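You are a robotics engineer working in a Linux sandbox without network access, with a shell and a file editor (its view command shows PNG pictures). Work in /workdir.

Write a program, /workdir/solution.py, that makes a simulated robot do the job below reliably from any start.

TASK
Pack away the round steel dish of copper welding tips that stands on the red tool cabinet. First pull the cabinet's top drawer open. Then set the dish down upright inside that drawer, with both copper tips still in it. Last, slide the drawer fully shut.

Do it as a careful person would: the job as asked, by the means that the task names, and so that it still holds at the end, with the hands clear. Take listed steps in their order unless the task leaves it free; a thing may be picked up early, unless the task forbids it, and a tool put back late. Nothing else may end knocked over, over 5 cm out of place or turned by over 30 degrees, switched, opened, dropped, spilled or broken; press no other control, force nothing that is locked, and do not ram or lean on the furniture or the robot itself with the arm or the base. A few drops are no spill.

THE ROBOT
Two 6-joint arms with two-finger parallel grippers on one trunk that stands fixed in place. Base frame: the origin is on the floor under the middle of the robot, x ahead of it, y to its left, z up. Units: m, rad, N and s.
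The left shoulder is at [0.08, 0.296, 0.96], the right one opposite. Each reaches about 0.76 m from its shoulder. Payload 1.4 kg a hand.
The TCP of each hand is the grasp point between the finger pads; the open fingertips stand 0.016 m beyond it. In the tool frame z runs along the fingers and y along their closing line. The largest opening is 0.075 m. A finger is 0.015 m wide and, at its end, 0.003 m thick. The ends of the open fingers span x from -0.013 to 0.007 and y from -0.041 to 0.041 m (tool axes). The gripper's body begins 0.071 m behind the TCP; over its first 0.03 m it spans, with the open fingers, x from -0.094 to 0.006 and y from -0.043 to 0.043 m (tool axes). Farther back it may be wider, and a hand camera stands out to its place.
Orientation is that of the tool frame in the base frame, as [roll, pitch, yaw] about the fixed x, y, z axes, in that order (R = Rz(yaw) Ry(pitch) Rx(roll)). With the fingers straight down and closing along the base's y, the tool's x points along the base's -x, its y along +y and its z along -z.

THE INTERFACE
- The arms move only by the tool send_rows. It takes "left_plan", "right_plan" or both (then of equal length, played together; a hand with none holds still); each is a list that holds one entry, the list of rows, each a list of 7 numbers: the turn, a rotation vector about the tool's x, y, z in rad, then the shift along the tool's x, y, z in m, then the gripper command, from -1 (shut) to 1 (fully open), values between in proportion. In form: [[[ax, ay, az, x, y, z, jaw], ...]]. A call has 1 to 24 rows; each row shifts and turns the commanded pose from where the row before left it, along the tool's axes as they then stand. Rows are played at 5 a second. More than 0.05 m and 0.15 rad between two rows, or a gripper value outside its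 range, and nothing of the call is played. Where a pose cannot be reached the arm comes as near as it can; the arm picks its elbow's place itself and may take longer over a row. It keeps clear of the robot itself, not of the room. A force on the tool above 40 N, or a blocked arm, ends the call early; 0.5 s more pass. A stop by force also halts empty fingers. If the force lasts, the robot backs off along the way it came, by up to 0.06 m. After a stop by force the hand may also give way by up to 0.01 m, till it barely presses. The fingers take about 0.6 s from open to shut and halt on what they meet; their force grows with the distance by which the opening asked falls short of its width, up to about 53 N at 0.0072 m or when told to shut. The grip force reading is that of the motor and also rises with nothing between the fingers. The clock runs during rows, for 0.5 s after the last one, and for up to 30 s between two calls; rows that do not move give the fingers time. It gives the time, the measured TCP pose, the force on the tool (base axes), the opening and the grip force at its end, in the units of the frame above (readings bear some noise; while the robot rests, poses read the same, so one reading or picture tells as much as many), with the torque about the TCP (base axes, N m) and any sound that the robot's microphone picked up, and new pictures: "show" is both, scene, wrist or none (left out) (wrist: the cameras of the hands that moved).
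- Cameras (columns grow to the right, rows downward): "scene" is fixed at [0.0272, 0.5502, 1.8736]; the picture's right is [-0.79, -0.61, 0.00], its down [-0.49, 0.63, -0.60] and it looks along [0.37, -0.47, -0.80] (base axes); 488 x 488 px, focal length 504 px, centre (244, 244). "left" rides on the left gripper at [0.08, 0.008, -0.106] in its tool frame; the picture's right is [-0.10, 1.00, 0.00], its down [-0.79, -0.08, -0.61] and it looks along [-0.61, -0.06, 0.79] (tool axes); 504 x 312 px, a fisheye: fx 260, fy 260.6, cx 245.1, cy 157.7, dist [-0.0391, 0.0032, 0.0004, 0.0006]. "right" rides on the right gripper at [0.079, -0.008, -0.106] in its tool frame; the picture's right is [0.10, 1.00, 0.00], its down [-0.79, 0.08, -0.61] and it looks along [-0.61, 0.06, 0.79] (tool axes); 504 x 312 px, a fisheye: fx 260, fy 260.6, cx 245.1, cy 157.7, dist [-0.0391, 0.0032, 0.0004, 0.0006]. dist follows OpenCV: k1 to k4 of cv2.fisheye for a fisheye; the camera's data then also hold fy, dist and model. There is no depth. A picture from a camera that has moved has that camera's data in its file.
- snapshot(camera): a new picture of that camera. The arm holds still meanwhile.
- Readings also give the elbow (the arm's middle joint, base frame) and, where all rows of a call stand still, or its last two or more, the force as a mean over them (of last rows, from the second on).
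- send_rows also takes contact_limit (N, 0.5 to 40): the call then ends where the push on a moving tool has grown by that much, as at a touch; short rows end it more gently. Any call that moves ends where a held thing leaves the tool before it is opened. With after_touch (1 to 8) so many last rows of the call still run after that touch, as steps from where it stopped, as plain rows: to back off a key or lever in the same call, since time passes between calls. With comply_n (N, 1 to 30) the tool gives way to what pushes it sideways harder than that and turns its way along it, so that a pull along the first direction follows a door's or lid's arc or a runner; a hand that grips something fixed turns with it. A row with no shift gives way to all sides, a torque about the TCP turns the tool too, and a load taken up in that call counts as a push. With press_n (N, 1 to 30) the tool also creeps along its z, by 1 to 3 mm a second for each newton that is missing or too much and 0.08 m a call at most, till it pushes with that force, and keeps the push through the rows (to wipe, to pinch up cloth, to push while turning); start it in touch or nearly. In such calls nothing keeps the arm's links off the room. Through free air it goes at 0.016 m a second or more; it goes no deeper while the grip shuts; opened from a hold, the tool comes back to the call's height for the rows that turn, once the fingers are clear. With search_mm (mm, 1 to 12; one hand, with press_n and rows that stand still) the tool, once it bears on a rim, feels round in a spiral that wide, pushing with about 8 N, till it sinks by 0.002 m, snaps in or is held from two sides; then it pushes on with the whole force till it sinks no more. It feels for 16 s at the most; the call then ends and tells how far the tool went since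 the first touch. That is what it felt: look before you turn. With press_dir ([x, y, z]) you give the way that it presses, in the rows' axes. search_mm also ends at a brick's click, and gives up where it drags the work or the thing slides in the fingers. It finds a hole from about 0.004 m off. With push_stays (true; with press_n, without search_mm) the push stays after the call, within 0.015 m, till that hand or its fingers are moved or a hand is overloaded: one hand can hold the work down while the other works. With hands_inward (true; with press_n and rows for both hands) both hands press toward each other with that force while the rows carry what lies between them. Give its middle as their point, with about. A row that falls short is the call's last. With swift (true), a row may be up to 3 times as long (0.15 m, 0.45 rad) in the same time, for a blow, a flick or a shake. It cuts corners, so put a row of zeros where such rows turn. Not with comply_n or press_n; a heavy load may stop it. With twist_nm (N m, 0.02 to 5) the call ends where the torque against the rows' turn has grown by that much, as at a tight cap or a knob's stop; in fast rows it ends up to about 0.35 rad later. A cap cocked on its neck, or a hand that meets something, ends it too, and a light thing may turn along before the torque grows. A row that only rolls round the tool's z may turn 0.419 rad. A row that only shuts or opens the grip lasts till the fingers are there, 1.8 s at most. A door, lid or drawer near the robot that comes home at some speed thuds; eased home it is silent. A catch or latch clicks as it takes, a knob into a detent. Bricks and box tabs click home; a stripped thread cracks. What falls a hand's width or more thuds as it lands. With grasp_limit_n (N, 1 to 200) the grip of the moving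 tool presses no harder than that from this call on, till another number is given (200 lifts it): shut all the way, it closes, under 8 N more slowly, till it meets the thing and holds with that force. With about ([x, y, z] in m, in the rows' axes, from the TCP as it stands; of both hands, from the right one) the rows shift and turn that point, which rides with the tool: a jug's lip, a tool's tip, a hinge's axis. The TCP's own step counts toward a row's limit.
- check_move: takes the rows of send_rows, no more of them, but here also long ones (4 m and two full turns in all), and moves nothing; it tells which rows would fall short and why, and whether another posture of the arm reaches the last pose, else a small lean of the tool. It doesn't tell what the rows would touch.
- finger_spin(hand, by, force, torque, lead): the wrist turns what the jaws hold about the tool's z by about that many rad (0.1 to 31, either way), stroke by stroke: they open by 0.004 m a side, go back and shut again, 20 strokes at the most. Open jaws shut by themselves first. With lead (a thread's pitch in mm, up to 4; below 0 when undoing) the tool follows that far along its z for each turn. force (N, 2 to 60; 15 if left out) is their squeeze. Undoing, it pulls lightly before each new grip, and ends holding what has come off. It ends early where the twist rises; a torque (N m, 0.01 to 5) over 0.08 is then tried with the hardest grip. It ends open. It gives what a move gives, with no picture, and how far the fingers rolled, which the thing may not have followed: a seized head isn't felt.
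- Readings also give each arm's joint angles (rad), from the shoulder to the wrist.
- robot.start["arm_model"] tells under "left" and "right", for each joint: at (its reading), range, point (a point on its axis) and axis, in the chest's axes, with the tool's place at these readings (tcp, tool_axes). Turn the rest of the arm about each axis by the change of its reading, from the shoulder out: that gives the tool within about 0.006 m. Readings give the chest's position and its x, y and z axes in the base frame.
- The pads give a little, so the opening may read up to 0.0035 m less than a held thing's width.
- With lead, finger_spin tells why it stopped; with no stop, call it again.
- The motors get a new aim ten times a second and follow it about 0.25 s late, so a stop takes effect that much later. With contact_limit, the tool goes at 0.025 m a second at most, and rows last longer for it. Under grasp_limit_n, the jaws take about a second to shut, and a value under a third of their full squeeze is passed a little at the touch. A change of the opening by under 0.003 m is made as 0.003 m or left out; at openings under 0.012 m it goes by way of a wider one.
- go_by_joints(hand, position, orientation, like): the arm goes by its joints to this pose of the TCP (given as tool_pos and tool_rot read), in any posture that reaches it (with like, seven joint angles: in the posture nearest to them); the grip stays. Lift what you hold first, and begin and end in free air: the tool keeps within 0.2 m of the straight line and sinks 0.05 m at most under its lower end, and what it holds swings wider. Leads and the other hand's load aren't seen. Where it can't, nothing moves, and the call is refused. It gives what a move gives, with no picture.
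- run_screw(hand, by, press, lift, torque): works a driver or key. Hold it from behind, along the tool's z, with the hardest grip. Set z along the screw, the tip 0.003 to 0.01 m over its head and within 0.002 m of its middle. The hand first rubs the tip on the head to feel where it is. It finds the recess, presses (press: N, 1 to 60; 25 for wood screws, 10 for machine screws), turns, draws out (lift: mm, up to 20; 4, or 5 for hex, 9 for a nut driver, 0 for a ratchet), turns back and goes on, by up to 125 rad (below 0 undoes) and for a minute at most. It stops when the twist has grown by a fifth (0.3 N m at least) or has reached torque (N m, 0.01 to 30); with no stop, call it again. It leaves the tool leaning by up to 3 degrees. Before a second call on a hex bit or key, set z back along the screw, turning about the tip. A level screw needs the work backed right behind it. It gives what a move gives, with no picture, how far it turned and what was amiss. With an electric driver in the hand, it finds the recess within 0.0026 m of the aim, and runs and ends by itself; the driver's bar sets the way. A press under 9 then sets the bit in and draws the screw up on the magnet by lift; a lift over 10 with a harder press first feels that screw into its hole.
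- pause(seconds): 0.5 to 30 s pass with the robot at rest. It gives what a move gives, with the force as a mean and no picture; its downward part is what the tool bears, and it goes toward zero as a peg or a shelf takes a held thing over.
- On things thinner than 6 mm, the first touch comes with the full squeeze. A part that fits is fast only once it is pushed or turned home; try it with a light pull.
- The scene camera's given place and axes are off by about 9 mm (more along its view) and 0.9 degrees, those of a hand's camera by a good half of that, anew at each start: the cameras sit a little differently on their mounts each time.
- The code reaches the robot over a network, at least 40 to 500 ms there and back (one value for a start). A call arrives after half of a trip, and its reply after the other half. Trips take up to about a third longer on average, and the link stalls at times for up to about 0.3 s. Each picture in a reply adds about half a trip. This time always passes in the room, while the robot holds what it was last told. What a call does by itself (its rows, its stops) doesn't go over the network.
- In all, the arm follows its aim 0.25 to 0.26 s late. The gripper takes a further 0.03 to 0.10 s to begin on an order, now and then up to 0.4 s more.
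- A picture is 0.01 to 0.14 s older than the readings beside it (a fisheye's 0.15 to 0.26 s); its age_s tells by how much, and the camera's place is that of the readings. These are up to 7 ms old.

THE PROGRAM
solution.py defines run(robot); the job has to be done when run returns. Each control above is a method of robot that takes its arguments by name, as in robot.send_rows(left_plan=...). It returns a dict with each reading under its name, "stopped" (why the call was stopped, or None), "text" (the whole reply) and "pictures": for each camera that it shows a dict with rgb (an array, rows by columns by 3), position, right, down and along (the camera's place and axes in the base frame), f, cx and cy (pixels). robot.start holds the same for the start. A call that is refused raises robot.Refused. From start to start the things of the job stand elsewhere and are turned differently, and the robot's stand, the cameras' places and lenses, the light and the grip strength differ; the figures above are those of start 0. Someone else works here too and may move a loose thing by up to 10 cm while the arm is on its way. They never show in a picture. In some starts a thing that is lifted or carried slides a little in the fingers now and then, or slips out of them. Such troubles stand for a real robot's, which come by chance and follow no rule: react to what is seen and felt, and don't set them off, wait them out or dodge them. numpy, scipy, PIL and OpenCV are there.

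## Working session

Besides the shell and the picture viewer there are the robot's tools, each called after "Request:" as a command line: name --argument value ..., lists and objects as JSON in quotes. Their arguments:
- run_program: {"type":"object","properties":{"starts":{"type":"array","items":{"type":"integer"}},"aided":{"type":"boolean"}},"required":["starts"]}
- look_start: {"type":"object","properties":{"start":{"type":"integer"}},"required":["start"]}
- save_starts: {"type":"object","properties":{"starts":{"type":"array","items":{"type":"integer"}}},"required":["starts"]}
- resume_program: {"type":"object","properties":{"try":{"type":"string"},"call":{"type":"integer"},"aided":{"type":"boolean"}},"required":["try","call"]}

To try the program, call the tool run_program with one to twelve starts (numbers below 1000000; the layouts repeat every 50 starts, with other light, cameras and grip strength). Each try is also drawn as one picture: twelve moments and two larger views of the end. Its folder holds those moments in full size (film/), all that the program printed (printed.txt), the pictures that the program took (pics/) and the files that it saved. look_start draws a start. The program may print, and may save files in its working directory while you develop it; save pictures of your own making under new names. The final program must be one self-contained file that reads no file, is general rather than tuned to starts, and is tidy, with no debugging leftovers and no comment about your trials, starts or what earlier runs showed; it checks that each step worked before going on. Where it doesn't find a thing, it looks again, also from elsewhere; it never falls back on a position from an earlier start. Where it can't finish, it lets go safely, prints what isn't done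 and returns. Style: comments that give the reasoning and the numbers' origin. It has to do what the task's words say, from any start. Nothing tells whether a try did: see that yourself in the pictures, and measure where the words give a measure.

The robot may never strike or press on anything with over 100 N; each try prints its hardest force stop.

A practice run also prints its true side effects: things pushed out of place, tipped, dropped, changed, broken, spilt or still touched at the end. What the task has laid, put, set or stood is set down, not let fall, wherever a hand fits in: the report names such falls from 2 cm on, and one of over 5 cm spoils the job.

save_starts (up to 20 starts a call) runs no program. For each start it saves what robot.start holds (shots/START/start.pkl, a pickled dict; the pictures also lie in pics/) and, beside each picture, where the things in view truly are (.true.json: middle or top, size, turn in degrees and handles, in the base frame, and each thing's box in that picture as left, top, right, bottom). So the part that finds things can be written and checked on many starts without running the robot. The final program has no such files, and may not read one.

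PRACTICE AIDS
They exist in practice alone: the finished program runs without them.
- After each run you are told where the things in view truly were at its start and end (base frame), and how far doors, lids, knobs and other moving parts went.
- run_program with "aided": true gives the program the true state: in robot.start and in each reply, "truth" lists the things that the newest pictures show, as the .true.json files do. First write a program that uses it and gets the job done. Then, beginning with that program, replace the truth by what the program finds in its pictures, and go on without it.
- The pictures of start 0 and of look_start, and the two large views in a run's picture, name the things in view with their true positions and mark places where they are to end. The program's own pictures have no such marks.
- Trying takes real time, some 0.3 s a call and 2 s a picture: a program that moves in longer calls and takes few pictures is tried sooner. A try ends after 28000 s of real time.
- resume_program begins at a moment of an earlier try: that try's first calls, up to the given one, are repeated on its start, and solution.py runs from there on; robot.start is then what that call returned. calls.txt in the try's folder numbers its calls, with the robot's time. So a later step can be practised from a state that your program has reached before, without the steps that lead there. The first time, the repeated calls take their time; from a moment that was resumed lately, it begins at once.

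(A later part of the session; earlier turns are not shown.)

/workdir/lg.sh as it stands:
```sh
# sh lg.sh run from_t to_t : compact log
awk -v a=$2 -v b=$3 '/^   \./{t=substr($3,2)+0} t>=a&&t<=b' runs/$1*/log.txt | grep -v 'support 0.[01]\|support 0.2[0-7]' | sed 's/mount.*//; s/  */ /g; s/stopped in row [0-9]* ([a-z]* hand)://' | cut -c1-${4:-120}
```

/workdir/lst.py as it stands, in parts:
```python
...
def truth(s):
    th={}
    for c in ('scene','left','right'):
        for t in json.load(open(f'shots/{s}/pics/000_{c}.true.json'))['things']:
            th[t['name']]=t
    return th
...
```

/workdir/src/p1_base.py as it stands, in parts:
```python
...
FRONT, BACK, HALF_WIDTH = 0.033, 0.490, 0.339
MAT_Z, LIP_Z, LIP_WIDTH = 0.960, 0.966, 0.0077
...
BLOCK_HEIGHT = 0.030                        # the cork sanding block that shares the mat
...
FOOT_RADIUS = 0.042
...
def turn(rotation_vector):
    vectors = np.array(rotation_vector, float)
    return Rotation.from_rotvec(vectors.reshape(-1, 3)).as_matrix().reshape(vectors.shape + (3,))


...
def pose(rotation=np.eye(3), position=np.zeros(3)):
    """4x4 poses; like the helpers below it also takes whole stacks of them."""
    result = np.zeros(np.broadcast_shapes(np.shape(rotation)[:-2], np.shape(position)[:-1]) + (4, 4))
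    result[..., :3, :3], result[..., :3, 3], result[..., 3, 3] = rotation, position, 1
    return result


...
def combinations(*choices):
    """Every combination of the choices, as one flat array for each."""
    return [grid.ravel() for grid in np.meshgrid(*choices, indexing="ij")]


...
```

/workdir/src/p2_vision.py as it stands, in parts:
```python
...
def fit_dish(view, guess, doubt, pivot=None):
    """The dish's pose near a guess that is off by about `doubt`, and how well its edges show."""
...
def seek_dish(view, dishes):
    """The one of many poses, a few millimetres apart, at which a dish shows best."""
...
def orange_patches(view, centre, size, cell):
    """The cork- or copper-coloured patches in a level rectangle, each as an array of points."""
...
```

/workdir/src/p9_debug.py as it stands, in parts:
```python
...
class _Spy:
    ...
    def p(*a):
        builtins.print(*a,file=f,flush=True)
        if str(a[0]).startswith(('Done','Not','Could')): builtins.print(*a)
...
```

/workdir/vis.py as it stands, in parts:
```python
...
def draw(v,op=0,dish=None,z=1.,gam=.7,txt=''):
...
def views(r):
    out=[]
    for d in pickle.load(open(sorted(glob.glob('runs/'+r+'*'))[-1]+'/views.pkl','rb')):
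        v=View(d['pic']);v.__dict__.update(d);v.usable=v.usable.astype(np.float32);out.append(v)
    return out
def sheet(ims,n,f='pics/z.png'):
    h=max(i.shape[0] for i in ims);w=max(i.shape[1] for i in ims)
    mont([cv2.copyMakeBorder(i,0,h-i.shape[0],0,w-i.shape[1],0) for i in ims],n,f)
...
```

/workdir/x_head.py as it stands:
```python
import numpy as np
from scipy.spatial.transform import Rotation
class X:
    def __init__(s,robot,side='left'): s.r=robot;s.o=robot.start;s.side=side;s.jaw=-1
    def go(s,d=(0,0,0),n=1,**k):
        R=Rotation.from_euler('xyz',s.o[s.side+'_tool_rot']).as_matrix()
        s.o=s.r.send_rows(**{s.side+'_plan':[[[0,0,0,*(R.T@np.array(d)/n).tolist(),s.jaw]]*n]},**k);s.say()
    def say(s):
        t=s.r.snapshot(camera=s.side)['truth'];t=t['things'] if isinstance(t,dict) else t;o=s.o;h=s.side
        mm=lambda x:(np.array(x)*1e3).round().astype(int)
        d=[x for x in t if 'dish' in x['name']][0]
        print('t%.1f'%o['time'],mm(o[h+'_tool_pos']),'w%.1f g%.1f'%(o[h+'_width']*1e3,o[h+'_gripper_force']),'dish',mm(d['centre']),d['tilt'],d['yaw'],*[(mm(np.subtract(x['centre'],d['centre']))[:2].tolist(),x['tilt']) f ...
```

View /workdir/pics/z.png

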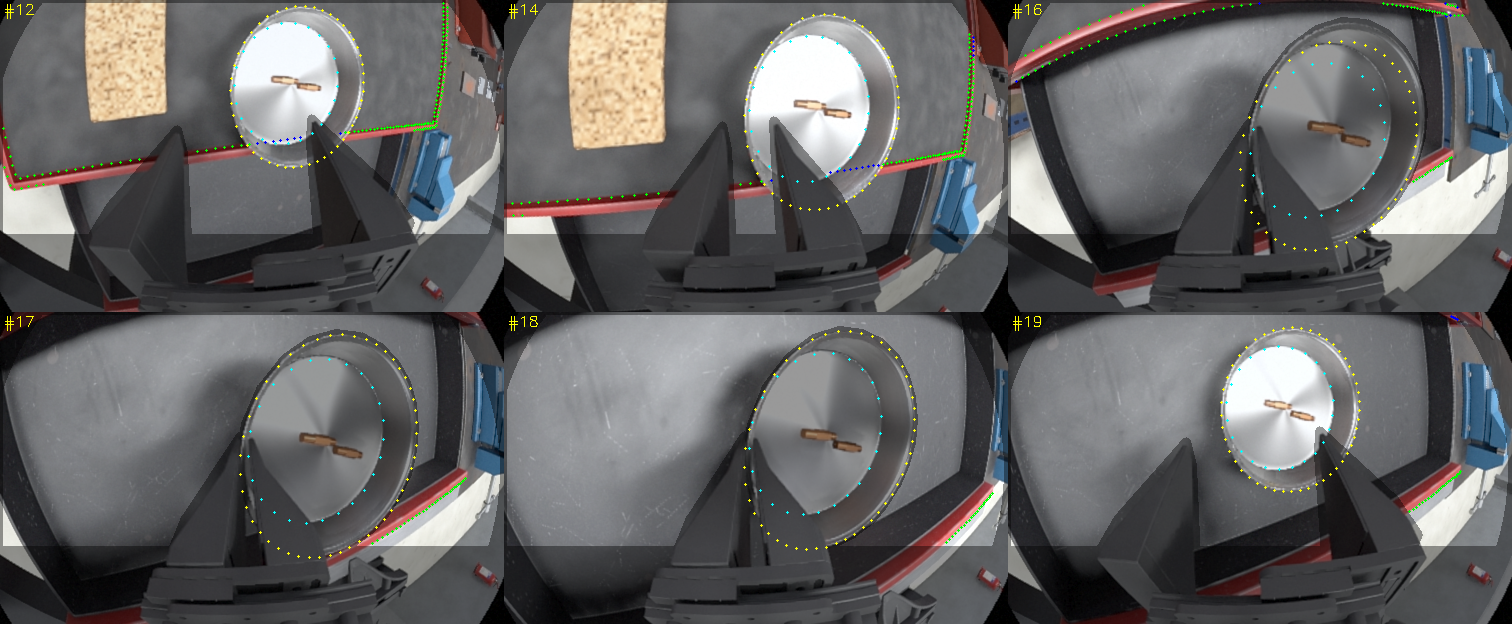

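Request:
run_program --starts '[250,251,252,253,255,256,257,258,260,261,262,265]'

```text
start 250: the program ran to its end; ended at 203 s after 117 calls; force stops 0; side effects: none; picture: runs/040_start250/film.png
truly, at the start (base frame, m): top tool cabinet drawer middle [0.708, 0.241, 0.872], slid to 0.0 (shut 0.0, open 0.375); steel parts dish middle [0.74, 0.203, 0.981], turned -45.0 degrees; sanding block middle [0.552, 0.368, 0.975], turned 45.0 degrees; second tool cabinet drawer middle [0.708, 0.241, 0.779], slid to 0.0 (shut 0.0, open 0.375); vice handle middle [0.733, -0.568, 0.928], turned to 0.0 degrees (shut 0.0, open 8640.0); new contact tip middle [0.726, 0.217, 0.977], turned -45.0 degrees; parts bin middle [0.262, 0.685, 0.86], turned -49.0 degrees
truly, at the end (base frame, m): top tool cabinet drawer middle [0.708, 0.241, 0.872], slid to 0.0001 (shut 0.0, open 0.375); steel parts dish middle [0.701, 0.264, 0.873], turned -69.0 degrees; sanding block middle [0.552, 0.368, 0.975], turned 45.0 degrees; new contact tip middle [0.692, 0.283, 0.87], turned -69.0 degrees; new contact tip middle [0.704, 0.251, 0.87], turned -68.0 degrees
truly, parts that move: top tool cabinet drawer slides from 0 (shut) to 375 (open) mm: 0 at the start, 0 to 270 on the way, 0.1 at the end; second tool cabinet drawer slides from 0 (shut) to 375 (open) mm: 0 at the start, 0 to 0 on the way, 0 at the end; vice handle turns from 0 (shut) to 8640 (open) degrees: 0 at the start, 0 to 0 on the way, 0 at the end; third tool cabinet drawer slides from 0 (shut) to 375 (open) mm: 0 at the start, 0 to 0 on the way, 0 at the end; fourth tool cabinet drawer slides from 0 (shut) to 375 (open) mm: 0 at the start, 0 to 0 on the way, 0 at the end
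Done: the dish stands in the shut top drawer with both tips in it.

start 251: the program ran to its end; ended at 173 s after 111 calls; force stops 0; side effects: none; picture: runs/040_start251/film.png
truly, at the start (base frame, m): top tool cabinet drawer middle [0.821, -0.13, 0.872], slid to 0.0 (shut 0.0, open 0.375); steel parts dish middle [0.814, -0.18, 0.981], turned -90.0 degrees; vice jaw middle [0.441, -0.72, 0.912], slid to 0.0 (shut 0.0, open 0.096); new contact tip middle [0.814, -0.16, 0.977], turned -90.0 degrees
truly, at the end (base frame, m): top tool cabinet drawer middle [0.821, -0.13, 0.872], slid to 0.0 (shut 0.0, open 0.375); steel parts dish middle [0.834, -0.007, 0.873], turned -54.0 degrees; vice jaw middle [0.441, -0.72, 0.912], slid to 0.0 (shut 0.0, open 0.096); vice handle middle [0.267, -0.72, 0.928], turned to 0.0 degrees (shut 0.0, open 8640.0)
truly, parts that move: top tool cabinet drawer slides from 0 (shut) to 375 (open) mm: 0 at the start, 0 to 267.3 on the way, 0 at the end; vice jaw slides from 0 (shut) to 96 (open) mm: 0 at the start, 0 to 0 on the way, 0 at the end; second tool cabinet drawer slides from 0 (shut) to 375 (open) mm: 0 at the start, 0 to 0 on the way, 0 at the end; third tool cabinet drawer slides from 0 (shut) to 375 (open) mm: 0 at the start, 0 to 0 on the way, 0 at the end; fourth tool cabinet drawer slides from 0 (shut) to 375 (open) mm: 0 at the start, 0 to 0 on the way, 0 at the end; vice handle turns from 0 (shut) to 8640 (open) degrees: 0 at the start, 0 to 0 on the way, 0 at the end
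Done: the dish stands in the shut top drawer with both tips in it.

start 252: the program ran to its end; ended at 169 s after 110 calls; force stops 0; side effects: tip was pushed out of place; picture: runs/040_start252/film.png
truly, at the start (base frame, m): top tool cabinet drawer middle [0.814, 0.206, 0.872], slid to 0.0 (shut 0.0, open 0.375); steel parts dish middle [0.774, 0.174, 0.981], turned -45.0 degrees; parts bin middle [0.368, 0.65, 0.86], turned -49.0 degrees; sanding block middle [0.658, 0.332, 0.975], turned 45.0 degrees
truly, at the end (base frame, m): top tool cabinet drawer middle [0.814, 0.206, 0.872], slid to -0.0 (shut 0.0, open 0.375); steel parts dish middle [0.762, 0.275, 0.873], turned -64.0 degrees; sanding block middle [0.643, 0.356, 0.975], turned 26.0 degrees
truly, parts that move: top tool cabinet drawer slides from 0 (shut) to 375 (open) mm: 0 at the start, 0 to 269.8 on the way, -0 at the end; second tool cabinet drawer slides from 0 (shut) to 375 (open) mm: 0 at the start, 0 to 0 on the way, 0 at the end; third tool cabinet drawer slides from 0 (shut) to 375 (open) mm: 0 at the start, 0 to 0 on the way, 0 at the end; fourth tool cabinet drawer slides from 0 (shut) to 375 (open) mm: 0 at the start, 0 to 0 on the way, 0 at the end
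Done: the dish stands in the shut top drawer with both tips in it.

start 253: the program ran to its end; ended at 141 s after 68 calls; force stops 0; side effects: none; picture: runs/040_start253/film.png
truly, at the start (base frame, m): top tool cabinet drawer middle [0.637, 0.241, 0.872], slid to 0.0 (shut 0.0, open 0.375); steel parts dish middle [0.549, 0.257, 0.981], turned -45.0 degrees; new contact tip middle [0.535, 0.272, 0.977], turned -45.0 degrees; sanding block middle [0.481, 0.368, 0.975], turned 45.0 degrees; new contact tip middle [0.563, 0.243, 0.977], turned -45.0 degrees; second tool cabinet drawer middle [0.637, 0.241, 0.779], slid to 0.0 (shut 0.0, open 0.375); ink pad middle [0.782, 0.392, 0.966], turned -45.0 degrees; vice handle middle [0.663, -0.568, 0.928], turned to 0.0 degrees (shut 0.0, open 8640.0); third tool cabinet drawer middle [0.637, 0.241, 0.685], slid to 0.0 (shut 0.0, open 0.375); rubber stamp middle [0.888, 0.314, 0.999], turned -45.0 degrees; vice jaw middle [0.786, -0.444, 0.912], slid to 0.0 (shut 0.0, open 0.096)
truly, at the end (base frame, m): top tool cabinet drawer middle [0.637, 0.241, 0.872], slid to 0.0 (shut 0.0, open 0.375); steel parts dish middle [0.635, 0.227, 0.873], turned -63.0 degrees; sanding block middle [0.481, 0.368, 0.975], turned 45.0 degrees; new contact tip middle [0.626, 0.245, 0.87], turned -63.0 degrees; new contact tip middle [0.644, 0.21, 0.87], turned -63.0 degrees; second tool cabinet drawer middle [0.637, 0.241, 0.779], slid to 0.0 (shut 0.0, open 0.375)
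truly, parts that move: top tool cabinet drawer slides from 0 (shut) to 375 (open) mm: 0 at the start, 0 to 215.5 on the way, 0 at the end; second tool cabinet drawer slides from 0 (shut) to 375 (open) mm: 0 at the start, 0 to 0 on the way, 0 at the end; vice handle turns from 0 (shut) to 8640 (open) degrees: 0 at the start, 0 to 0 on the way, 0 at the end; third tool cabinet drawer slides from 0 (shut) to 375 (open) mm: 0 at the start, 0 to 0 on the way, 0 at the end; vice jaw slides from 0 (shut) to 96 (open) mm: 0 at the start, 0 to 0 on the way, 0 at the end; fourth tool cabinet drawer slides from 0 (shut) to 375 (open) mm: 0 at the start, 0 to 0 on the way, 0 at the end
Done: the dish stands in the shut top drawer with both tips in it.

start 255: the program ran to its end; ended at 114 s after 72 calls; force stops 0; side effects: none; picture: runs/040_start255/film.png
truly, at the start (base frame, m): top tool cabinet drawer middle [0.673, 0.277, 0.872], slid to 0.0 (shut 0.0, open 0.375); steel parts dish middle [0.636, 0.241, 0.981], turned -45.0 degrees; sanding block middle [0.516, 0.403, 0.975], turned 45.0 degrees; new contact tip middle [0.622, 0.255, 0.977], turned -45.0 degrees; new contact tip middle [0.65, 0.227, 0.977], turned -45.0 degrees; vice handle middle [0.698, -0.532, 0.928], turned to 0.0 degrees (shut 0.0, open 8640.0); second tool cabinet drawer middle [0.673, 0.277, 0.779], slid to 0.0 (shut 0.0, open 0.375); third tool cabinet drawer middle [0.673, 0.277, 0.685], slid to 0.0 (shut 0.0, open 0.375); vice jaw middle [0.821, -0.409, 0.912], slid to 0.0 (shut 0.0, open 0.096)
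truly, at the end (base frame, m): top tool cabinet drawer middle [0.673, 0.277, 0.872], slid to -0.0 (shut 0.0, open 0.375); steel parts dish middle [0.654, 0.308, 0.873], turned -64.0 degrees; sanding block middle [0.516, 0.403, 0.975], turned 45.0 degrees; new contact tip middle [0.645, 0.326, 0.87], turned -64.0 degrees; new contact tip middle [0.665, 0.294, 0.87], turned -60.0 degrees; second tool cabinet drawer middle [0.673, 0.277, 0.779], slid to 0.0 (shut 0.0, open 0.375)
truly, parts that move: top tool cabinet drawer slides from 0 (shut) to 375 (open) mm: 0 at the start, 0 to 259 on the way, -0 at the end; vice handle turns from 0 (shut) to 8640 (open) degrees: 0 at the start, 0 to 0 on the way, 0 at the end; second tool cabinet drawer slides from 0 (shut) to 375 (open) mm: 0 at the start, 0 to 0 on the way, 0 at the end; third tool cabinet drawer slides from 0 (shut) to 375 (open) mm: 0 at the start, 0 to 0 on the way, 0 at the end; vice jaw slides from 0 (shut) to 96 (open) mm: 0 at the start, 0 to 0 on the way, 0 at the end; fourth tool cabinet drawer slides from 0 (shut) to 375 (open) mm: 0 at the start, 0 to 0 on the way, 0 at the end
Done: the dish stands in the shut top drawer with both tips in it.

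start 256: the program ran to its end; ended at 164 s after 92 calls; force stops 0; side effects: none; picture: runs/040_start256/film.png
truly, at the start (base frame, m): top tool cabinet drawer middle [0.708, 0.241, 0.872], slid to 0.0 (shut 0.0, open 0.375); steel parts dish middle [0.661, 0.216, 0.981], turned -45.0 degrees; sanding block middle [0.552, 0.368, 0.975], turned 45.0 degrees; new contact tip middle [0.647, 0.23, 0.977], turned -45.0 degrees; new contact tip middle [0.675, 0.202, 0.977], turned -45.0 degrees; second tool cabinet drawer middle [0.708, 0.241, 0.779], slid to 0.0 (shut 0.0, open 0.375); vice handle middle [0.733, -0.568, 0.928], turned to 0.0 degrees (shut 0.0, open 8640.0)
truly, at the end (base frame, m): top tool cabinet drawer middle [0.708, 0.241, 0.872], slid to 0.0 (shut 0.0, open 0.375); steel parts dish middle [0.721, 0.255, 0.873], turned -72.0 degrees; sanding block middle [0.552, 0.368, 0.975], turned 45.0 degrees
truly, parts that move: top tool cabinet drawer slides from 0 (shut) to 375 (open) mm: 0 at the start, 0 to 272 on the way, 0 at the end; second tool cabinet drawer slides from 0 (shut) to 375 (open) mm: 0 at the start, 0 to 0 on the way, 0 at the end; vice handle turns from 0 (shut) to 8640 (open) degrees: 0 at the start, 0 to 0 on the way, 0 at the end; third tool cabinet drawer slides from 0 (shut) to 375 (open) mm: 0 at the start, 0 to 0 on the way, 0 at the end; fourth tool cabinet drawer slides from 0 (shut) to 375 (open) mm: 0 at the start, 0 to 0 on the way, 0 at the end; vice jaw slides from 0 (shut) to 96 (open) mm: 0 at the start, 0 to 0 on the way, 0 at the end
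Done: the dish stands in the shut top drawer with both tips in it.

start 257: the program ran to its end; ended at 115 s after 76 calls; force stops 0; side effects: none; picture: runs/040_start257/film.png
truly, at the start (base frame, m): top tool cabinet drawer middle [0.673, 0.206, 0.872], slid to 0.0 (shut 0.0, open 0.375); steel parts dish middle [0.638, 0.168, 0.981], turned -45.0 degrees; sanding block middle [0.516, 0.332, 0.975], turned 45.0 degrees; new contact tip middle [0.624, 0.182, 0.977], turned -45.0 degrees; new contact tip middle [0.652, 0.154, 0.977], turned -45.0 degrees; second tool cabinet drawer middle [0.673, 0.206, 0.779], slid to 0.0 (shut 0.0, open 0.375); ink pad middle [0.871, 0.303, 0.966], turned -45.0 degrees; third tool cabinet drawer middle [0.673, 0.206, 0.685], slid to 0.0 (shut 0.0, open 0.375); vice handle middle [0.698, -0.603, 0.928], turned to 0.0 degrees (shut 0.0, open 8640.0)
truly, at the end (base frame, m): top tool cabinet drawer middle [0.673, 0.206, 0.872], slid to 0.0 (shut 0.0, open 0.375); steel parts dish middle [0.714, 0.174, 0.873], turned -65.0 degrees; sanding block middle [0.516, 0.332, 0.975], turned 45.0 degrees; new contact tip middle [0.705, 0.192, 0.87], turned -66.0 degrees; new contact tip middle [0.721, 0.156, 0.87], turned -66.0 degrees; second tool cabinet drawer middle [0.673, 0.206, 0.779], slid to 0.0 (shut 0.0, open 0.375)
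truly, parts that move: top tool cabinet drawer slides from 0 (shut) to 375 (open) mm: 0 at the start, 0 to 269.1 on the way, 0 at the end; second tool cabinet drawer slides from 0 (shut) to 375 (open) mm: 0 at the start, 0 to 0 on the way, 0 at the end; third tool cabinet drawer slides from 0 (shut) to 375 (open) mm: 0 at the start, 0 to 0 on the way, 0 at the end; vice handle turns from 0 (shut) to 8640 (open) degrees: 0 at the start, 0 to 0 on the way, 0 at the end; fourth tool cabinet drawer slides from 0 (shut) to 375 (open) mm: 0 at the start, 0 to 0 on the way, 0 at the end
Done: the dish stands in the shut top drawer with both tips in it.

start 258: the program ran to its end; ended at 117 s after 73 calls; force stops 0; side effects: none; picture: runs/040_start258/film.png
truly, at the start (base frame, m): top tool cabinet drawer middle [0.708, 0.241, 0.872], slid to 0.0 (shut 0.0, open 0.375); steel parts dish middle [0.614, 0.262, 0.981], turned -45.0 degrees; sanding block middle [0.552, 0.368, 0.975], turned 45.0 degrees; new contact tip middle [0.6, 0.276, 0.977], turned -45.0 degrees; new contact tip middle [0.629, 0.248, 0.977], turned -45.0 degrees; second tool cabinet drawer middle [0.708, 0.241, 0.779], slid to 0.0 (shut 0.0, open 0.375); vice handle middle [0.733, -0.568, 0.928], turned to 0.0 degrees (shut 0.0, open 8640.0); parts bin middle [0.262, 0.685, 0.86], turned -49.0 degrees
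truly, at the end (base frame, m): top tool cabinet drawer middle [0.708, 0.241, 0.872], slid to 0.0 (shut 0.0, open 0.375); steel parts dish middle [0.72, 0.252, 0.873], turned -70.0 degrees; sanding block middle [0.552, 0.368, 0.975], turned 45.0 degrees; new contact tip middle [0.727, 0.233, 0.87], turned -70.0 degrees; new contact tip middle [0.713, 0.271, 0.87], turned -70.0 degrees
truly, parts that move: top tool cabinet drawer slides from 0 (shut) to 375 (open) mm: 0 at the start, 0 to 269.4 on the way, 0 at the end; second tool cabinet drawer slides from 0 (shut) to 375 (open) mm: 0 at the start, 0 to 0 on the way, 0 at the end; vice handle turns from 0 (shut) to 8640 (open) degrees: 0 at the start, 0 to 0 on the way, 0 at the end; third tool cabinet drawer slides from 0 (shut) to 375 (open) mm: 0 at the start, 0 to 0 on the way, 0 at the end; fourth tool cabinet drawer slides from 0 (shut) to 375 (open) mm: 0 at the start, 0 to 0 on the way, 0 at the end
Done: the dish stands in the shut top drawer with both tips in it.

start 260: the program ran to its end; ended at 132 s after 72 calls; force stops 0; side effects: none; picture: runs/040_start260/film.png
truly, at the start (base frame, m): top tool cabinet drawer middle [0.743, 0.135, 0.872], slid to 0.0 (shut 0.0, open 0.375); steel parts dish middle [0.653, 0.153, 0.981], turned -45.0 degrees; sanding block middle [0.587, 0.262, 0.975], turned 45.0 degrees; parts bin middle [0.297, 0.579, 0.86], turned -49.0 degrees; new contact tip middle [0.639, 0.168, 0.977], turned -45.0 degrees; new contact tip middle [0.667, 0.139, 0.977], turned -45.0 degrees
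truly, at the end (base frame, m): top tool cabinet drawer middle [0.553, -0.055, 0.872], slid to 0.2687 (shut 0.0, open 0.375); steel parts dish middle [0.603, 0.106, 0.991], turned -47.0 degrees; top tool cabinet drawer inside top [0.617, 0.009, 0.852], turned -45.0 degrees; new contact tip middle [0.59, 0.12, 0.987], turned -46.0 degrees; new contact tip middle [0.62, 0.094, 0.986], turned -41.0 degrees; sanding block middle [0.587, 0.262, 0.975], turned 45.0 degrees; second tool cabinet drawer middle [0.743, 0.135, 0.779], slid to 0.0 (shut 0.0, open 0.375); ink pad middle [0.886, 0.288, 0.966], turned -45.0 degrees; rubber stamp middle [0.992, 0.21, 0.999], turned -45.0 degrees; third tool cabinet drawer middle [0.743, 0.135, 0.685], slid to 0.0 (shut 0.0, open 0.375)
truly, parts that move: top tool cabinet drawer slides from 0 (shut) to 375 (open) mm: 0 at the start, 0 to 268.7 on the way, 268.7 at the end; second tool cabinet drawer slides from 0 (shut) to 375 (open) mm: 0 at the start, 0 to 0 on the way, 0 at the end; third tool cabinet drawer slides from 0 (shut) to 375 (open) mm: 0 at the start, 0 to 0 on the way, 0 at the end; fourth tool cabinet drawer slides from 0 (shut) to 375 (open) mm: 0 at the start, 0 to 0 on the way, 0 at the end; vice jaw slides from 0 (shut) to 96 (open) mm: 0 at the start, 0 to 0 on the way, 0 at the end
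Not done: set the dish down in it with both tips; slide the drawer shut (the dish is nowhere to be seen standing upright).

start 261: the program ran to its end; ended at 120 s after 72 calls; force stops 0; side effects: none; picture: runs/040_start261/film.png
truly, at the start (base frame, m): top tool cabinet drawer middle [0.673, 0.277, 0.872], slid to 0.0 (shut 0.0, open 0.375); steel parts dish middle [0.7, 0.233, 0.981], turned -45.0 degrees; sanding block middle [0.516, 0.403, 0.975], turned 45.0 degrees; vice handle middle [0.698, -0.532, 0.928], turned to 0.0 degrees (shut 0.0, open 8640.0); second tool cabinet drawer middle [0.673, 0.277, 0.779], slid to 0.0 (shut 0.0, open 0.375); new contact tip middle [0.686, 0.247, 0.977], turned -45.0 degrees; new contact tip middle [0.714, 0.219, 0.977], turned -45.0 degrees; third tool cabinet drawer middle [0.673, 0.277, 0.685], slid to 0.0 (shut 0.0, open 0.375); vice jaw middle [0.821, -0.409, 0.912], slid to 0.0 (shut 0.0, open 0.096)
truly, at the end (base frame, m): top tool cabinet drawer middle [0.673, 0.277, 0.872], slid to 0.0 (shut 0.0, open 0.375); steel parts dish middle [0.667, 0.303, 0.873], turned -61.0 degrees; sanding block middle [0.516, 0.403, 0.975], turned 45.0 degrees
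truly, parts that move: top tool cabinet drawer slides from 0 (shut) to 375 (open) mm: 0 at the start, 0 to 254.1 on the way, 0 at the end; vice handle turns from 0 (shut) to 8640 (open) degrees: 0 at the start, 0 to 0 on the way, 0 at the end; second tool cabinet drawer slides from 0 (shut) to 375 (open) mm: 0 at the start, 0 to 0 on the way, 0 at the end; third tool cabinet drawer slides from 0 (shut) to 375 (open) mm: 0 at the start, 0 to 0 on the way, 0 at the end; vice jaw slides from 0 (shut) to 96 (open) mm: 0 at the start, 0 to 0 on the way, 0 at the end; fourth tool cabinet drawer slides from 0 (shut) to 375 (open) mm: 0 at the start, 0 to 0 on the way, 0 at the end
Done: the dish stands in the shut top drawer with both tips in it.

start 262: the program ran to its end; ended at 129 s after 74 calls; force stops 0; side effects: none; picture: runs/040_start262/film.png
truly, at the start (base frame, m): top tool cabinet drawer middle [0.743, 0.135, 0.872], slid to 0.0 (shut 0.0, open 0.375); steel parts dish middle [0.653, 0.153, 0.981], turned -45.0 degrees; sanding block middle [0.587, 0.262, 0.975], turned 45.0 degrees; parts bin middle [0.297, 0.579, 0.86], turned -49.0 degrees; new contact tip middle [0.639, 0.167, 0.977], turned -45.0 degrees; new contact tip middle [0.668, 0.139, 0.977], turned -45.0 degrees
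truly, at the end (base frame, m): top tool cabinet drawer middle [0.743, 0.135, 0.872], slid to 0.0 (shut 0.0, open 0.375); steel parts dish middle [0.721, 0.176, 0.873], turned -76.0 degrees; sanding block middle [0.587, 0.262, 0.975], turned 45.0 degrees; new contact tip middle [0.716, 0.196, 0.87], turned -76.0 degrees; new contact tip middle [0.728, 0.159, 0.87], turned -71.0 degrees
truly, parts that move: top tool cabinet drawer slides from 0 (shut) to 375 (open) mm: 0 at the start, 0 to 269.6 on the way, 0 at the end; second tool cabinet drawer slides from 0 (shut) to 375 (open) mm: 0 at the start, 0 to 0 on the way, 0 at the end; third tool cabinet drawer slides from 0 (shut) to 375 (open) mm: 0 at the start, 0 to 0 on the way, 0 at the end; fourth tool cabinet drawer slides from 0 (shut) to 375 (open) mm: 0 at the start, 0 to 0 on the way, 0 at the end
Done: the dish stands in the shut top drawer with both tips in it.

start 265: the program ran to its end; ended at 110 s after 72 calls; force stops 0; side effects: none; picture: runs/040_start265/film.png
truly, at the start (base frame, m): top tool cabinet drawer middle [0.673, 0.206, 0.872], slid to 0.0 (shut 0.0, open 0.375); steel parts dish middle [0.704, 0.166, 0.981], turned -45.0 degrees; sanding block middle [0.516, 0.332, 0.975], turned 45.0 degrees; new contact tip middle [0.689, 0.18, 0.977], turned -45.0 degrees; new contact tip middle [0.718, 0.152, 0.977], turned -45.0 degrees; second tool cabinet drawer middle [0.673, 0.206, 0.779], slid to 0.0 (shut 0.0, open 0.375); third tool cabinet drawer middle [0.673, 0.206, 0.685], slid to 0.0 (shut 0.0, open 0.375); vice handle middle [0.698, -0.603, 0.928], turned to 0.0 degrees (shut 0.0, open 8640.0); ink pad middle [0.937, 0.301, 0.966], turned -45.0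 degrees
truly, at the end (base frame, m): top tool cabinet drawer middle [0.673, 0.206, 0.872], slid to 0.0 (shut 0.0, open 0.375); steel parts dish middle [0.685, 0.208, 0.873], turned -65.0 degrees; sanding block middle [0.516, 0.332, 0.975], turned 45.0 degrees; new contact tip middle [0.676, 0.226, 0.87], turned -65.0 degrees; new contact tip middle [0.696, 0.193, 0.87], turned -60.0 degrees; second tool cabinet drawer middle [0.673, 0.206, 0.779], slid to 0.0 (shut 0.0, open 0.375)
truly, parts that move: top tool cabinet drawer slides from 0 (shut) to 375 (open) mm: 0 at the start, 0 to 253.9 on the way, 0 at the end; second tool cabinet drawer slides from 0 (shut) to 375 (open) mm: 0 at the start, 0 to 0 on the way, 0 at the end; third tool cabinet drawer slides from 0 (shut) to 375 (open) mm: 0 at the start, 0 to 0 on the way, 0 at the end; vice handle turns from 0 (shut) to 8640 (open) degrees: 0 at the start, 0 to 0 on the way, 0 at the end; fourth tool cabinet drawer slides from 0 (shut) to 375 (open) mm: 0 at the start, 0 to 0 on the way, 0 at the end
Done: the dish stands in the shut top drawer with both tips in it.
```

```bash
cd /workdir && cp solution.py sol_keep.py; python3 sm.py 40
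```

```text
== 040_start257 76 calls
 so0.010 
 PICK left az98 flare21 slant-14.3 roll-1  sup#7:0.27 
 PICK left az98 flare21 slant-14.3 roll-1  sup#8:0.29 held(z37.6 f20.1 s-13.9) held(z38.6 f19.9 s-13.6) held(z41.7 f20.6 s-11.5) LOCFAIL#13 held(z43.4 f20.4 s-12.2) LOCFAIL#14 so0.010 Done
== 040_start261 72 calls
 so-0.001 sup#6:0.27 
 PICK left az164 flare21 slant26.2 roll1  
 PICK left az164 flare24 slant26.6 roll1  held(z36.5 f19.7 s27.1) held(z36.7 f19.3 s26.5) held(z36.2 f19.4 s26.6) held(z35.6 f19.8 s26.4) so-0.000 Done
== 040_start256 92 calls
 so-0.001 
 PICK left az157 flare21 slant20.3 roll1  
 PICK left az157 flare21 slant26.2 roll1  held(z37.5 f24.2 s25.6) held(z36.8 f23.0 s17.4) held(z35.1 f23.4 s17.6) held(z35.1 f22.4 s15.2) held(z35.3 f22.1 s15.1) r t119[F changed by as much as was asked; the co so0.021 so-0.001 Done
== 040_start250 117 calls
 so0.008 
 PICK left az113 flare39 slant-4.2 roll-1 DRAG[-65  70] 
 PICK left az113 flare42 slant-4.5 roll-1 DRAG[-63  82] 
 PICK left az106 flare21 slant-8.4 roll-1  tips#14:1 
 PICK left az106 flare21 slant-8.4 roll-1  tips#15:1 held(z32.7 f18.6 s-8.5) LOCFAIL#18 held(z33.8 f17.9 s-8.1) LOCFAIL#19 held(z32.6 f18.4 s-9.0) LOCFAIL#20 held(z34.2 f18.2 s-9.2) LOCFAIL#21 so0.008 Done
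== 040_start253 68 calls
 so0.007 
 PICK left az142 flare18 slant2.1 roll1  
 PICK left az142 flare18 slant2.1 roll1  held(z34.7 f18.5 s2.1) held(z33.3 f19.1 s2.1) held(z33.5 f18.8 s2.2) held(z34.9 f18.7 s2.7) so0.007 Done
== 040_start251 111 calls
 so-0.005 
 PICK right az-166 flare57 slant-6.4 roll1 DRAG[-61 -23] 
 PICK right az-166 flare54 slant-6.5 roll1 DRAG[-60 -25] 
 PICK right az151 flare30 slant-39.1 roll-1  
 PICK right az151 flare27 slant-38.8 roll-1  held(z39.9 f26.3 s-41.0) held(z43.3 f25.6 s-40.2) held(z44.3 f25.1 s-39.9) held(z44.9 f24.9 s-39.6) so-0.005 Done
== 040_start255 72 calls
 so-0.005 
 PICK left az157 flare18 slant14 roll1  
 PICK left az157 flare18 slant20 roll1  held(z35.9 f19.5 s19.3) held(z36.4 f19.3 s19.1) held(z36.3 f19.5 s19.5) held(z36.0 f19.8 s19.5) so-0.005 Done
== 040_start252 110 calls
 so-0.004 
 PICK left az113 flare45 slant-4.7 roll-1 DRAG[-15 129] 
 PICK left az106 flare48 slant-5 roll-1 DRAG[-16 125] tips#12:3 
 PICK left az157 flare24 slant14.7 roll1  
 PICK left az157 flare24 slant14.7 roll1  held(z35.0 f19.4 s16.3) held(z32.9 f19.0 s14.5) held(z33.5 f18.6 s14.5) held(z37.1 f17.5 s15.1) so-0.004 Done
== 040_start260 72 calls
 so-0.006 
 PICK left az151 flare21 slant27.4 roll-1  
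 PICK left az151 flare21 slant27.4 roll-1  held(z40.5 f19.4 s28.0) l t70[held thing left the tool; the commanded po held() Not done: set the dish down in it with both tips; slide the drawer shut (the dish is nowhere to be seen standing upright).
== 040_start262 74 calls
 so0.005 
 PICK left az149 flare21 slant14.3 roll1  
 PICK left az149 flare24 slant14.7 roll1  held(z37.2 f20.4 s14.8) held(z38.8 f20.2 s15.1) held(z38.4 f20.6 s15.6) held(z39.7 f20.4 s16.0) so0.005 Done
== 040_start265 72 calls
 so-0.002 
 PICK left az157 flare24 slant26.6 roll1  
 PICK left az157 flare24 slant26.6 roll1  held(z34.9 f23.2 s28.1) held(z36.1 f23.0 s27.8) held(z36.3 f22.8 s28.2) held(z37.7 f23.2 s28.9) so-0.002 Done
== 040_start258 73 calls
 so-0.003 
 PICK left az157 flare18 slant14 roll1  
 PICK left az149 flare18 slant8 roll1  held(z35.8 f18.2 s8.7) held(z36.8 f17.8 s8.4) held(z37.6 f17.6 s9.0) held(z37.8 f17.8 s8.9) so-0.003 Done
```

```bash
cd /workdir && sh lg.sh 040_start260 50 132 | grep -v "tips#\|d \[0 0 0\].*g0" | cut -c1-100 | head -60; python3 vis.py 040_start260 3 1 9 10 11 13 14 15
```

```text
 . l t53 d [ 2 -19 -32] at [ 49 114 1008] F [-6 11 -5] w28.1 g0 sl 29 
 . l t54 d [ 1 -2 -13] at [ 50 111 994] F [ 2 -2 0] w28.1 g0 sl 26 
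 . l t62 d [0 0 0] at [ 50 111 993] F [-1 3 -1] w3.8 g2 sl 26 
 . l t63 d [0 0 0] at [ 49 112 992] F [-3 5 0] w2.3 g51 sl 26 
 . l t64 d [-3 5 53] at [ 40 123 1006] F [ 0 1 -6] w2.3 g51 sl 27 
 . l t66 d [-1 2 20] at [ 38 127 1029] F [ 6 -10 1] w2.3 g51 sl 28 
 . l t66 d [0 0 0] at [ 38 127 1029] F [ 4 -6 0] w2.3 g51 sl 28 
fit_dish #10 [101 96 991] tilt [-0.7 2.6] support 0.47
fit_dish #10 [101 96 991] tilt [-0.7 2.5] support 0.48
locate #10 left True 130 rot [-0. -2.3 -0.3] pos [ 0 -5 -2] 
held r69.4 z40.5 az151 flare19.4 twist2.6 slant28.0 roll-1
 . l t70 d [-176 -35 5] at [ -52 100 1055] F [-1 0 0] w0.0 g39 sl 38 [' the held thing left the tool
held NOTHING
 . l t73 d [ 0 39 74] at [ -50 138 1128] F [ 2 -4 3] w28.1 g0 sl 12 
locate #11 left True 162 rot [-0.3 -2.4 -0.9] pos [ 2 -3 3] 
 . l t84 d [131 -55 -74] at [ 79 86 1069] F [0 0 2] w74.8 g0 sl 30 
locate #12 left True 148 rot [ 0.3 -2.8 -0.8] pos [-7 -7 -2] 
 . l t94 d [-18 99 -1] at [ 55 182 1060] F [ 1 -5 3] w74.8 g0 sl 54 
locate #13 left True 163 rot [ 0.4 -1.9 -0.7] pos [-3 -3 7] 
 . r t100 d [-49 1 7] at [-315 -33 915] F [ 2 -2 -2] w75.1 g0 sl 36 
 . r t107 d [345 -80 113] at [ 27 -110 1038] F [-9 3 -2] w75.1 g0 sl 8 
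locate #14 right True 135 rot [-0.8 0.8 -0.9] pos [-2 6 -1] 
 . r t115 d [-194 85 -60] at [-167 -26 974] F [ 6 -4 2] w75.1 g0 sl 26 
locate #15 right True 109 rot [-1.4 1.6 -0.3] pos [-3 8 -1] 
 . l t120 d [-132 99 19] at [ -71 283 1087] F [ 2 -2 3] w74.8 g0 sl 72 
 . r t123 d [-146 164 88] at [-316 139 1067] F [ 3 -3 4] w75.1 g0 sl 71 
 . l t131 d [ 155 -196 -24] at [ 77 89 1064] F [-3 6 -2] w74.8 g0 sl 30 
locate #17 left True 138 rot [ 0.2 -2.6 -1. ] pos [-7 -4 -1] 
Not done: set the dish down in it with both tips; slide the drawer shut (the dish is nowhere to be s
```

View /workdir/pics/z.png

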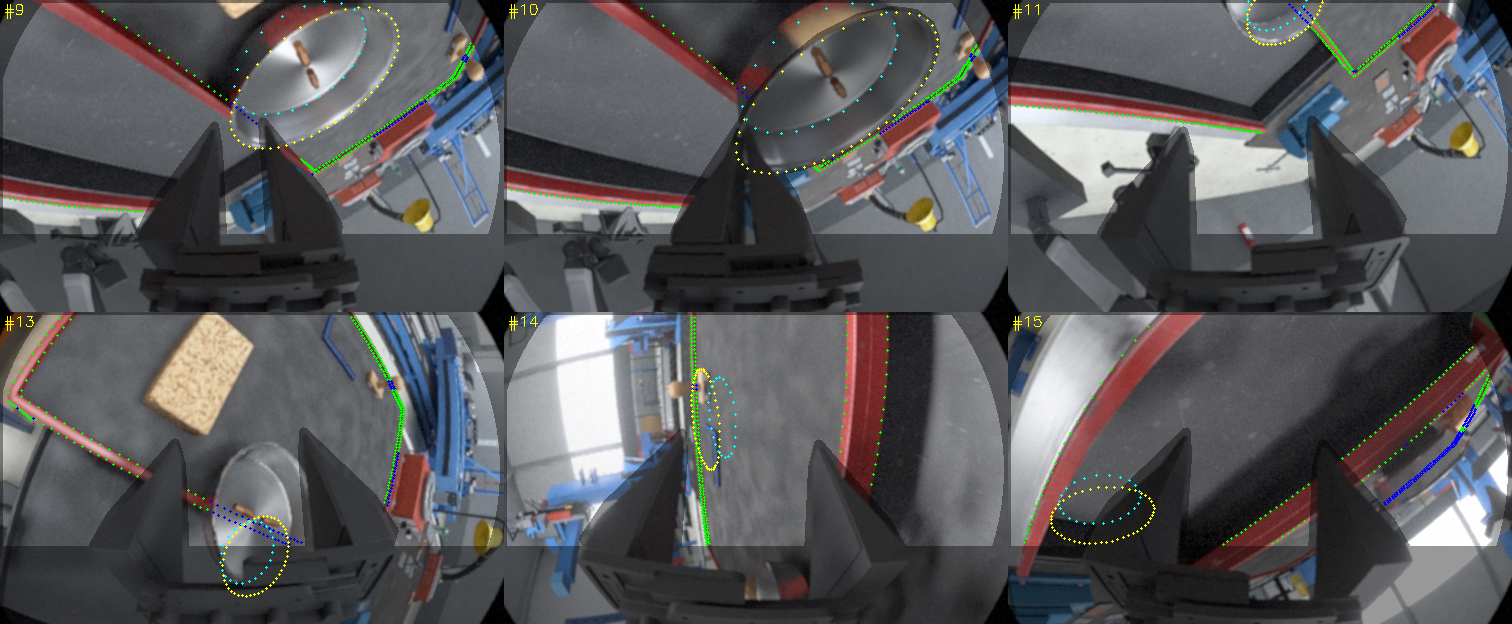

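```bash
cd /workdir && grep -n " 6[3-9]\.\| 70\." runs/040_start260/calls.txt; cat x_head.py > solution.py; cat >> solution.py <<'E'
def run(robot):
    x=X(robot,'left');x.say()
    d=np.array([-.1,-.149,.005])
    for i in range(7): x.go(d/12,1)
E
```

```text
39:39 64.5 s send_rows
40:40 65.8 s send_rows
41:41 66.5 s send_rows
42:42 66.7 s snapshot
43:43 70.0 s send_rows
```

Request:
resume_program --try "040_start260" --call 42 --aided true

```text
start 260: the program ran to its end; ended at 74 s after 15 calls; force stops 0; side effects: tip dish is still touched; cabinet drawer6 is still touched; picture: runs/041_start260/film.png
truly, at the start (base frame, m): top tool cabinet drawer middle [0.743, 0.135, 0.872], slid to 0.0 (shut 0.0, open 0.375); steel parts dish middle [0.653, 0.153, 0.981], turned -45.0 degrees; sanding block middle [0.587, 0.262, 0.975], turned 45.0 degrees; parts bin middle [0.297, 0.579, 0.86], turned -49.0 degrees; new contact tip middle [0.639, 0.168, 0.977], turned -45.0 degrees; new contact tip middle [0.667, 0.139, 0.977], turned -45.0 degrees
truly, at the end (base frame, m): top tool cabinet drawer middle [0.553, -0.055, 0.872], slid to 0.2686 (shut 0.0, open 0.375); steel parts dish middle [0.578, 0.076, 0.996], turned -43.0 degrees; top tool cabinet drawer inside top [0.617, 0.009, 0.852], turned -45.0 degrees; new contact tip middle [0.564, 0.092, 0.993], turned -40.0 degrees; new contact tip middle [0.597, 0.069, 0.99], turned -36.0 degrees; sanding block middle [0.587, 0.262, 0.975], turned 45.0 degrees; second tool cabinet drawer middle [0.743, 0.135, 0.779], slid to 0.0 (shut 0.0, open 0.375); third tool cabinet drawer middle [0.743, 0.135, 0.685], slid to 0.0 (shut 0.0, open 0.375)
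truly, parts that move: top tool cabinet drawer slides from 0 (shut) to 375 (open) mm: 0 at the start, 0 to 268.6 on the way, 268.6 at the end; second tool cabinet drawer slides from 0 (shut) to 375 (open) mm: 0 at the start, 0 to 0 on the way, 0 at the end; third tool cabinet drawer slides from 0 (shut) to 375 (open) mm: 0 at the start, 0 to 0 on the way, 0 at the end; fourth tool cabinet drawer slides from 0 (shut) to 375 (open) mm: 0 at the start, 0 to 0 on the way, 0 at the end
t66.7 [ 566  138 1031] w2.3 g50.8 dish [ 634  160 1011] 2 -42.0 ([-16, 15], 2) ([15, -9], 2) 
t67.7 [ 555  126 1032] w2.3 g50.8 dish [ 624  146 1012] 2 -43.0 ([-16, 15], 2) ([15, -9], 2) 
t68.6 [ 547  114 1031] w2.3 g50.7 dish [ 617  135 1007] 2 -43.0 ([-16, 15], 2) ([15, -9], 2) 
t69.6 [ 545  100 1038] w5.8 g0.1 dish [610 121 991] 14 -43.0 ([-14, 15], 14) ([19, -8], 14) 
t70.5 [ 535   92 1033] w2.3 g50.8 dish [604 115 993] 7 -43.0 ([-14, 15], 7) ([19, -7], 7) 
t71.5 [ 526   79 1034] w2.3 g50.5 dish [595 102 995] 7 -43.0 ([-14, 16], 7) ([19, -7], 7) 
t72.4 [ 517   67 1035] w2.3 g50.7 dish [586  89 995] 7 -43.0 ([-13, 16], 7) ([19, -7], 7) 
t73.4 [ 509   53 1034] w2.3 g50.3 dish [578  76 996] 6 -43.0 ([-14, 16], 6) ([19, -7], 6)
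```

```bash
cd /workdir && grep -h "TRUTH" runs/027_start143/log.txt | tail -3 | cut -c1-60; python3 - <<'E'
from vis import *
A=views('040_start260')
def propped(h):
    u,v=combinations(np.arange(FRONT,FRONT+LIP_WIDTH+FOOT_RADIUS,.004),np.arange(-.29,.29,.004))
    t=np.arctan2(h,u+FOOT_RADIUS-FRONT-LIP_WIDTH)
    return pose(turn(np.outer(t,V)),np.c_[u,v,MAT_Z+FOOT_RADIUS*np.sin(t)])
for v in A[11:]:
    o=[v.n]
    for h in (.006,.010):
        g=seek_dish(v,propped(h));d,s=fit_dish(v,g,[.04,.04,.001,.004,.004,.003]);o+=[(d[:3,3]*1e3).round(),np.degrees(d[:2,2]),round(s,2)]
    print(*o)
E
```

```text
TRUTH open 0.2690 dish [112  -7 981] 0  tip [112  13 977] 0 
TRUTH open 0.2696 dish [ 110   12 1014] 5  tip [ 104   32 10
TRUTH open 0.2697 dish [ 42  42 991] 15  tip [ 94  62 974] 1
11 [ 40.  68. 965.] [10.4  0.1] 0.32 [ 40.  73. 969.] [11.3  0.1] 0.33
12 [ 38.  77. 968.] [13.7  0.3] 0.35 [ 36.  76. 970.] [14.5  0.5] 0.35
13 [ 43.  75. 965.] [12.7  1.7] 0.38 [ 40.  78. 970.] [13.9  1.5] 0.4
14 [  62. -162.  965.] [4.8 0.5] 0.07 [  42. -143.  970.] [12.4  0.4] 0.06
15 [  33. -290.  967.] [ 9.9 -0. ] -0.0 [  33. -290.  972.] [16. -0.] -0.0
16 [ 45. 221. 965.] [7.  1.6] 0.23 [ 35.  79. 971.] [13.7 -0.2] 0.37
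17 [ 38.  80. 969.] [13.3 -0.1] 0.35 [ 36.  79. 971.] [14.5 -0.2] 0.37
```

```bash
cd /workdir && python3 - <<'E'
from vis import *
A=views('040_start252');ims=[]
for v in A[3:11]:
    if v.fits:
        P=orange_patches(v,[0.2,0,MAT_Z+BLOCK_HEIGHT],(0.32,0.64),0.004)
        print(v.n,[(len(p)*16,(p.min(0)[:2]*1e3).round(),(p.max(0)[:2]*1e3).round()) for p in P if len(p)>20])
sheet([draw(A[6],None,None,1)[:312,:400],draw(A[7],None),draw(A[9],None)],3)
print(truth(2)['sanding block'])
for d in sorted(glob.glob('runs/04[0]*')+glob.glob('runs/03[14]*')):
    o=[]
    for v in views(d[5:])[3:9]:
        if v.fits: o.append(max([0]+[len(p)*16//100 for p in orange_patches(v,[0.2,0,MAT_Z+BLOCK_HEIGHT],(0.32,0.64),0.004)]))
    print(d[-3:],o,end='; ')
E
```

```text
3 [(3824, array([ 40., 160.]), array([152., 224.])), (672, array([ 340., -216.]), array([ 356., -164.]))]
6 [(3184, array([ 40., 160.]), array([148., 224.])), (640, array([ 336., -216.]), array([ 356., -164.]))]
7 [(1504, array([ 88., 168.]), array([120., 216.]))]
8 [(2576, array([ 92., 172.]), array([144., 224.]))]
9 [(1552, array([ 92., 168.]), array([140., 204.]))]
10 [(464, array([ 92., 168.]), array([136., 180.]))]
{'name': 'sanding block', 'centre': [0.658, 0.332, 0.975], 'size': [0.11, 0.062, 0.03], 'yaw': 45.0, 'tilt': 0, 'foot_top_z': [0.96, 0.99], 'box': [478, 300, 502, 326]}
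121 [90, 31, 24]; 122 [87, 36, 51]; 123 [74, 8, 4]; 124 [56, 9, 13]; 125 [101, 68, 24]; 126 [86, 25, 7]; 127 [83, 15, 15]; 128 [42, 39, 37]; 129 [86, 72, 33]; 130 [32, 1, 1]; 131 [79, 11, 11]; 133 [110, 8, 12]; 150 [89, 1, 1, 1]; 151 [79, 111, 78, 120]; 152 [93, 10, 11, 15]; 154 [87, 11, 11, 11]; 159 [90, 11, 12, 18]; 163 [88, 1, 1, 2]; 164 [82, 8, 12, 13]; 167 [89, 11, 15, 20]; 169 [90, 11, 10, 16]; 180 [93, 1, 1, 1]; 193 [93, 9, 14, 17]; 197 [80, 10, 15, 16]; 250 [106, 104, 7, 6]; 251 [90, 90, 108, 107]; 252 [38, 31, 15, 25]; 253 [72, 76, 74, 77]; 255 [100, 99, 8, 8]; 256 [19, 19, 8, 8]; 257 [90, 93, 53, 43]; 258 [82, 84, 71, 78]; 260 [92, 91, 8, 9]; 261 [81, 82, 1, 1]; 262 [81, 80, 72, 67]; 265 [77, 67, 1, 1]; 
```

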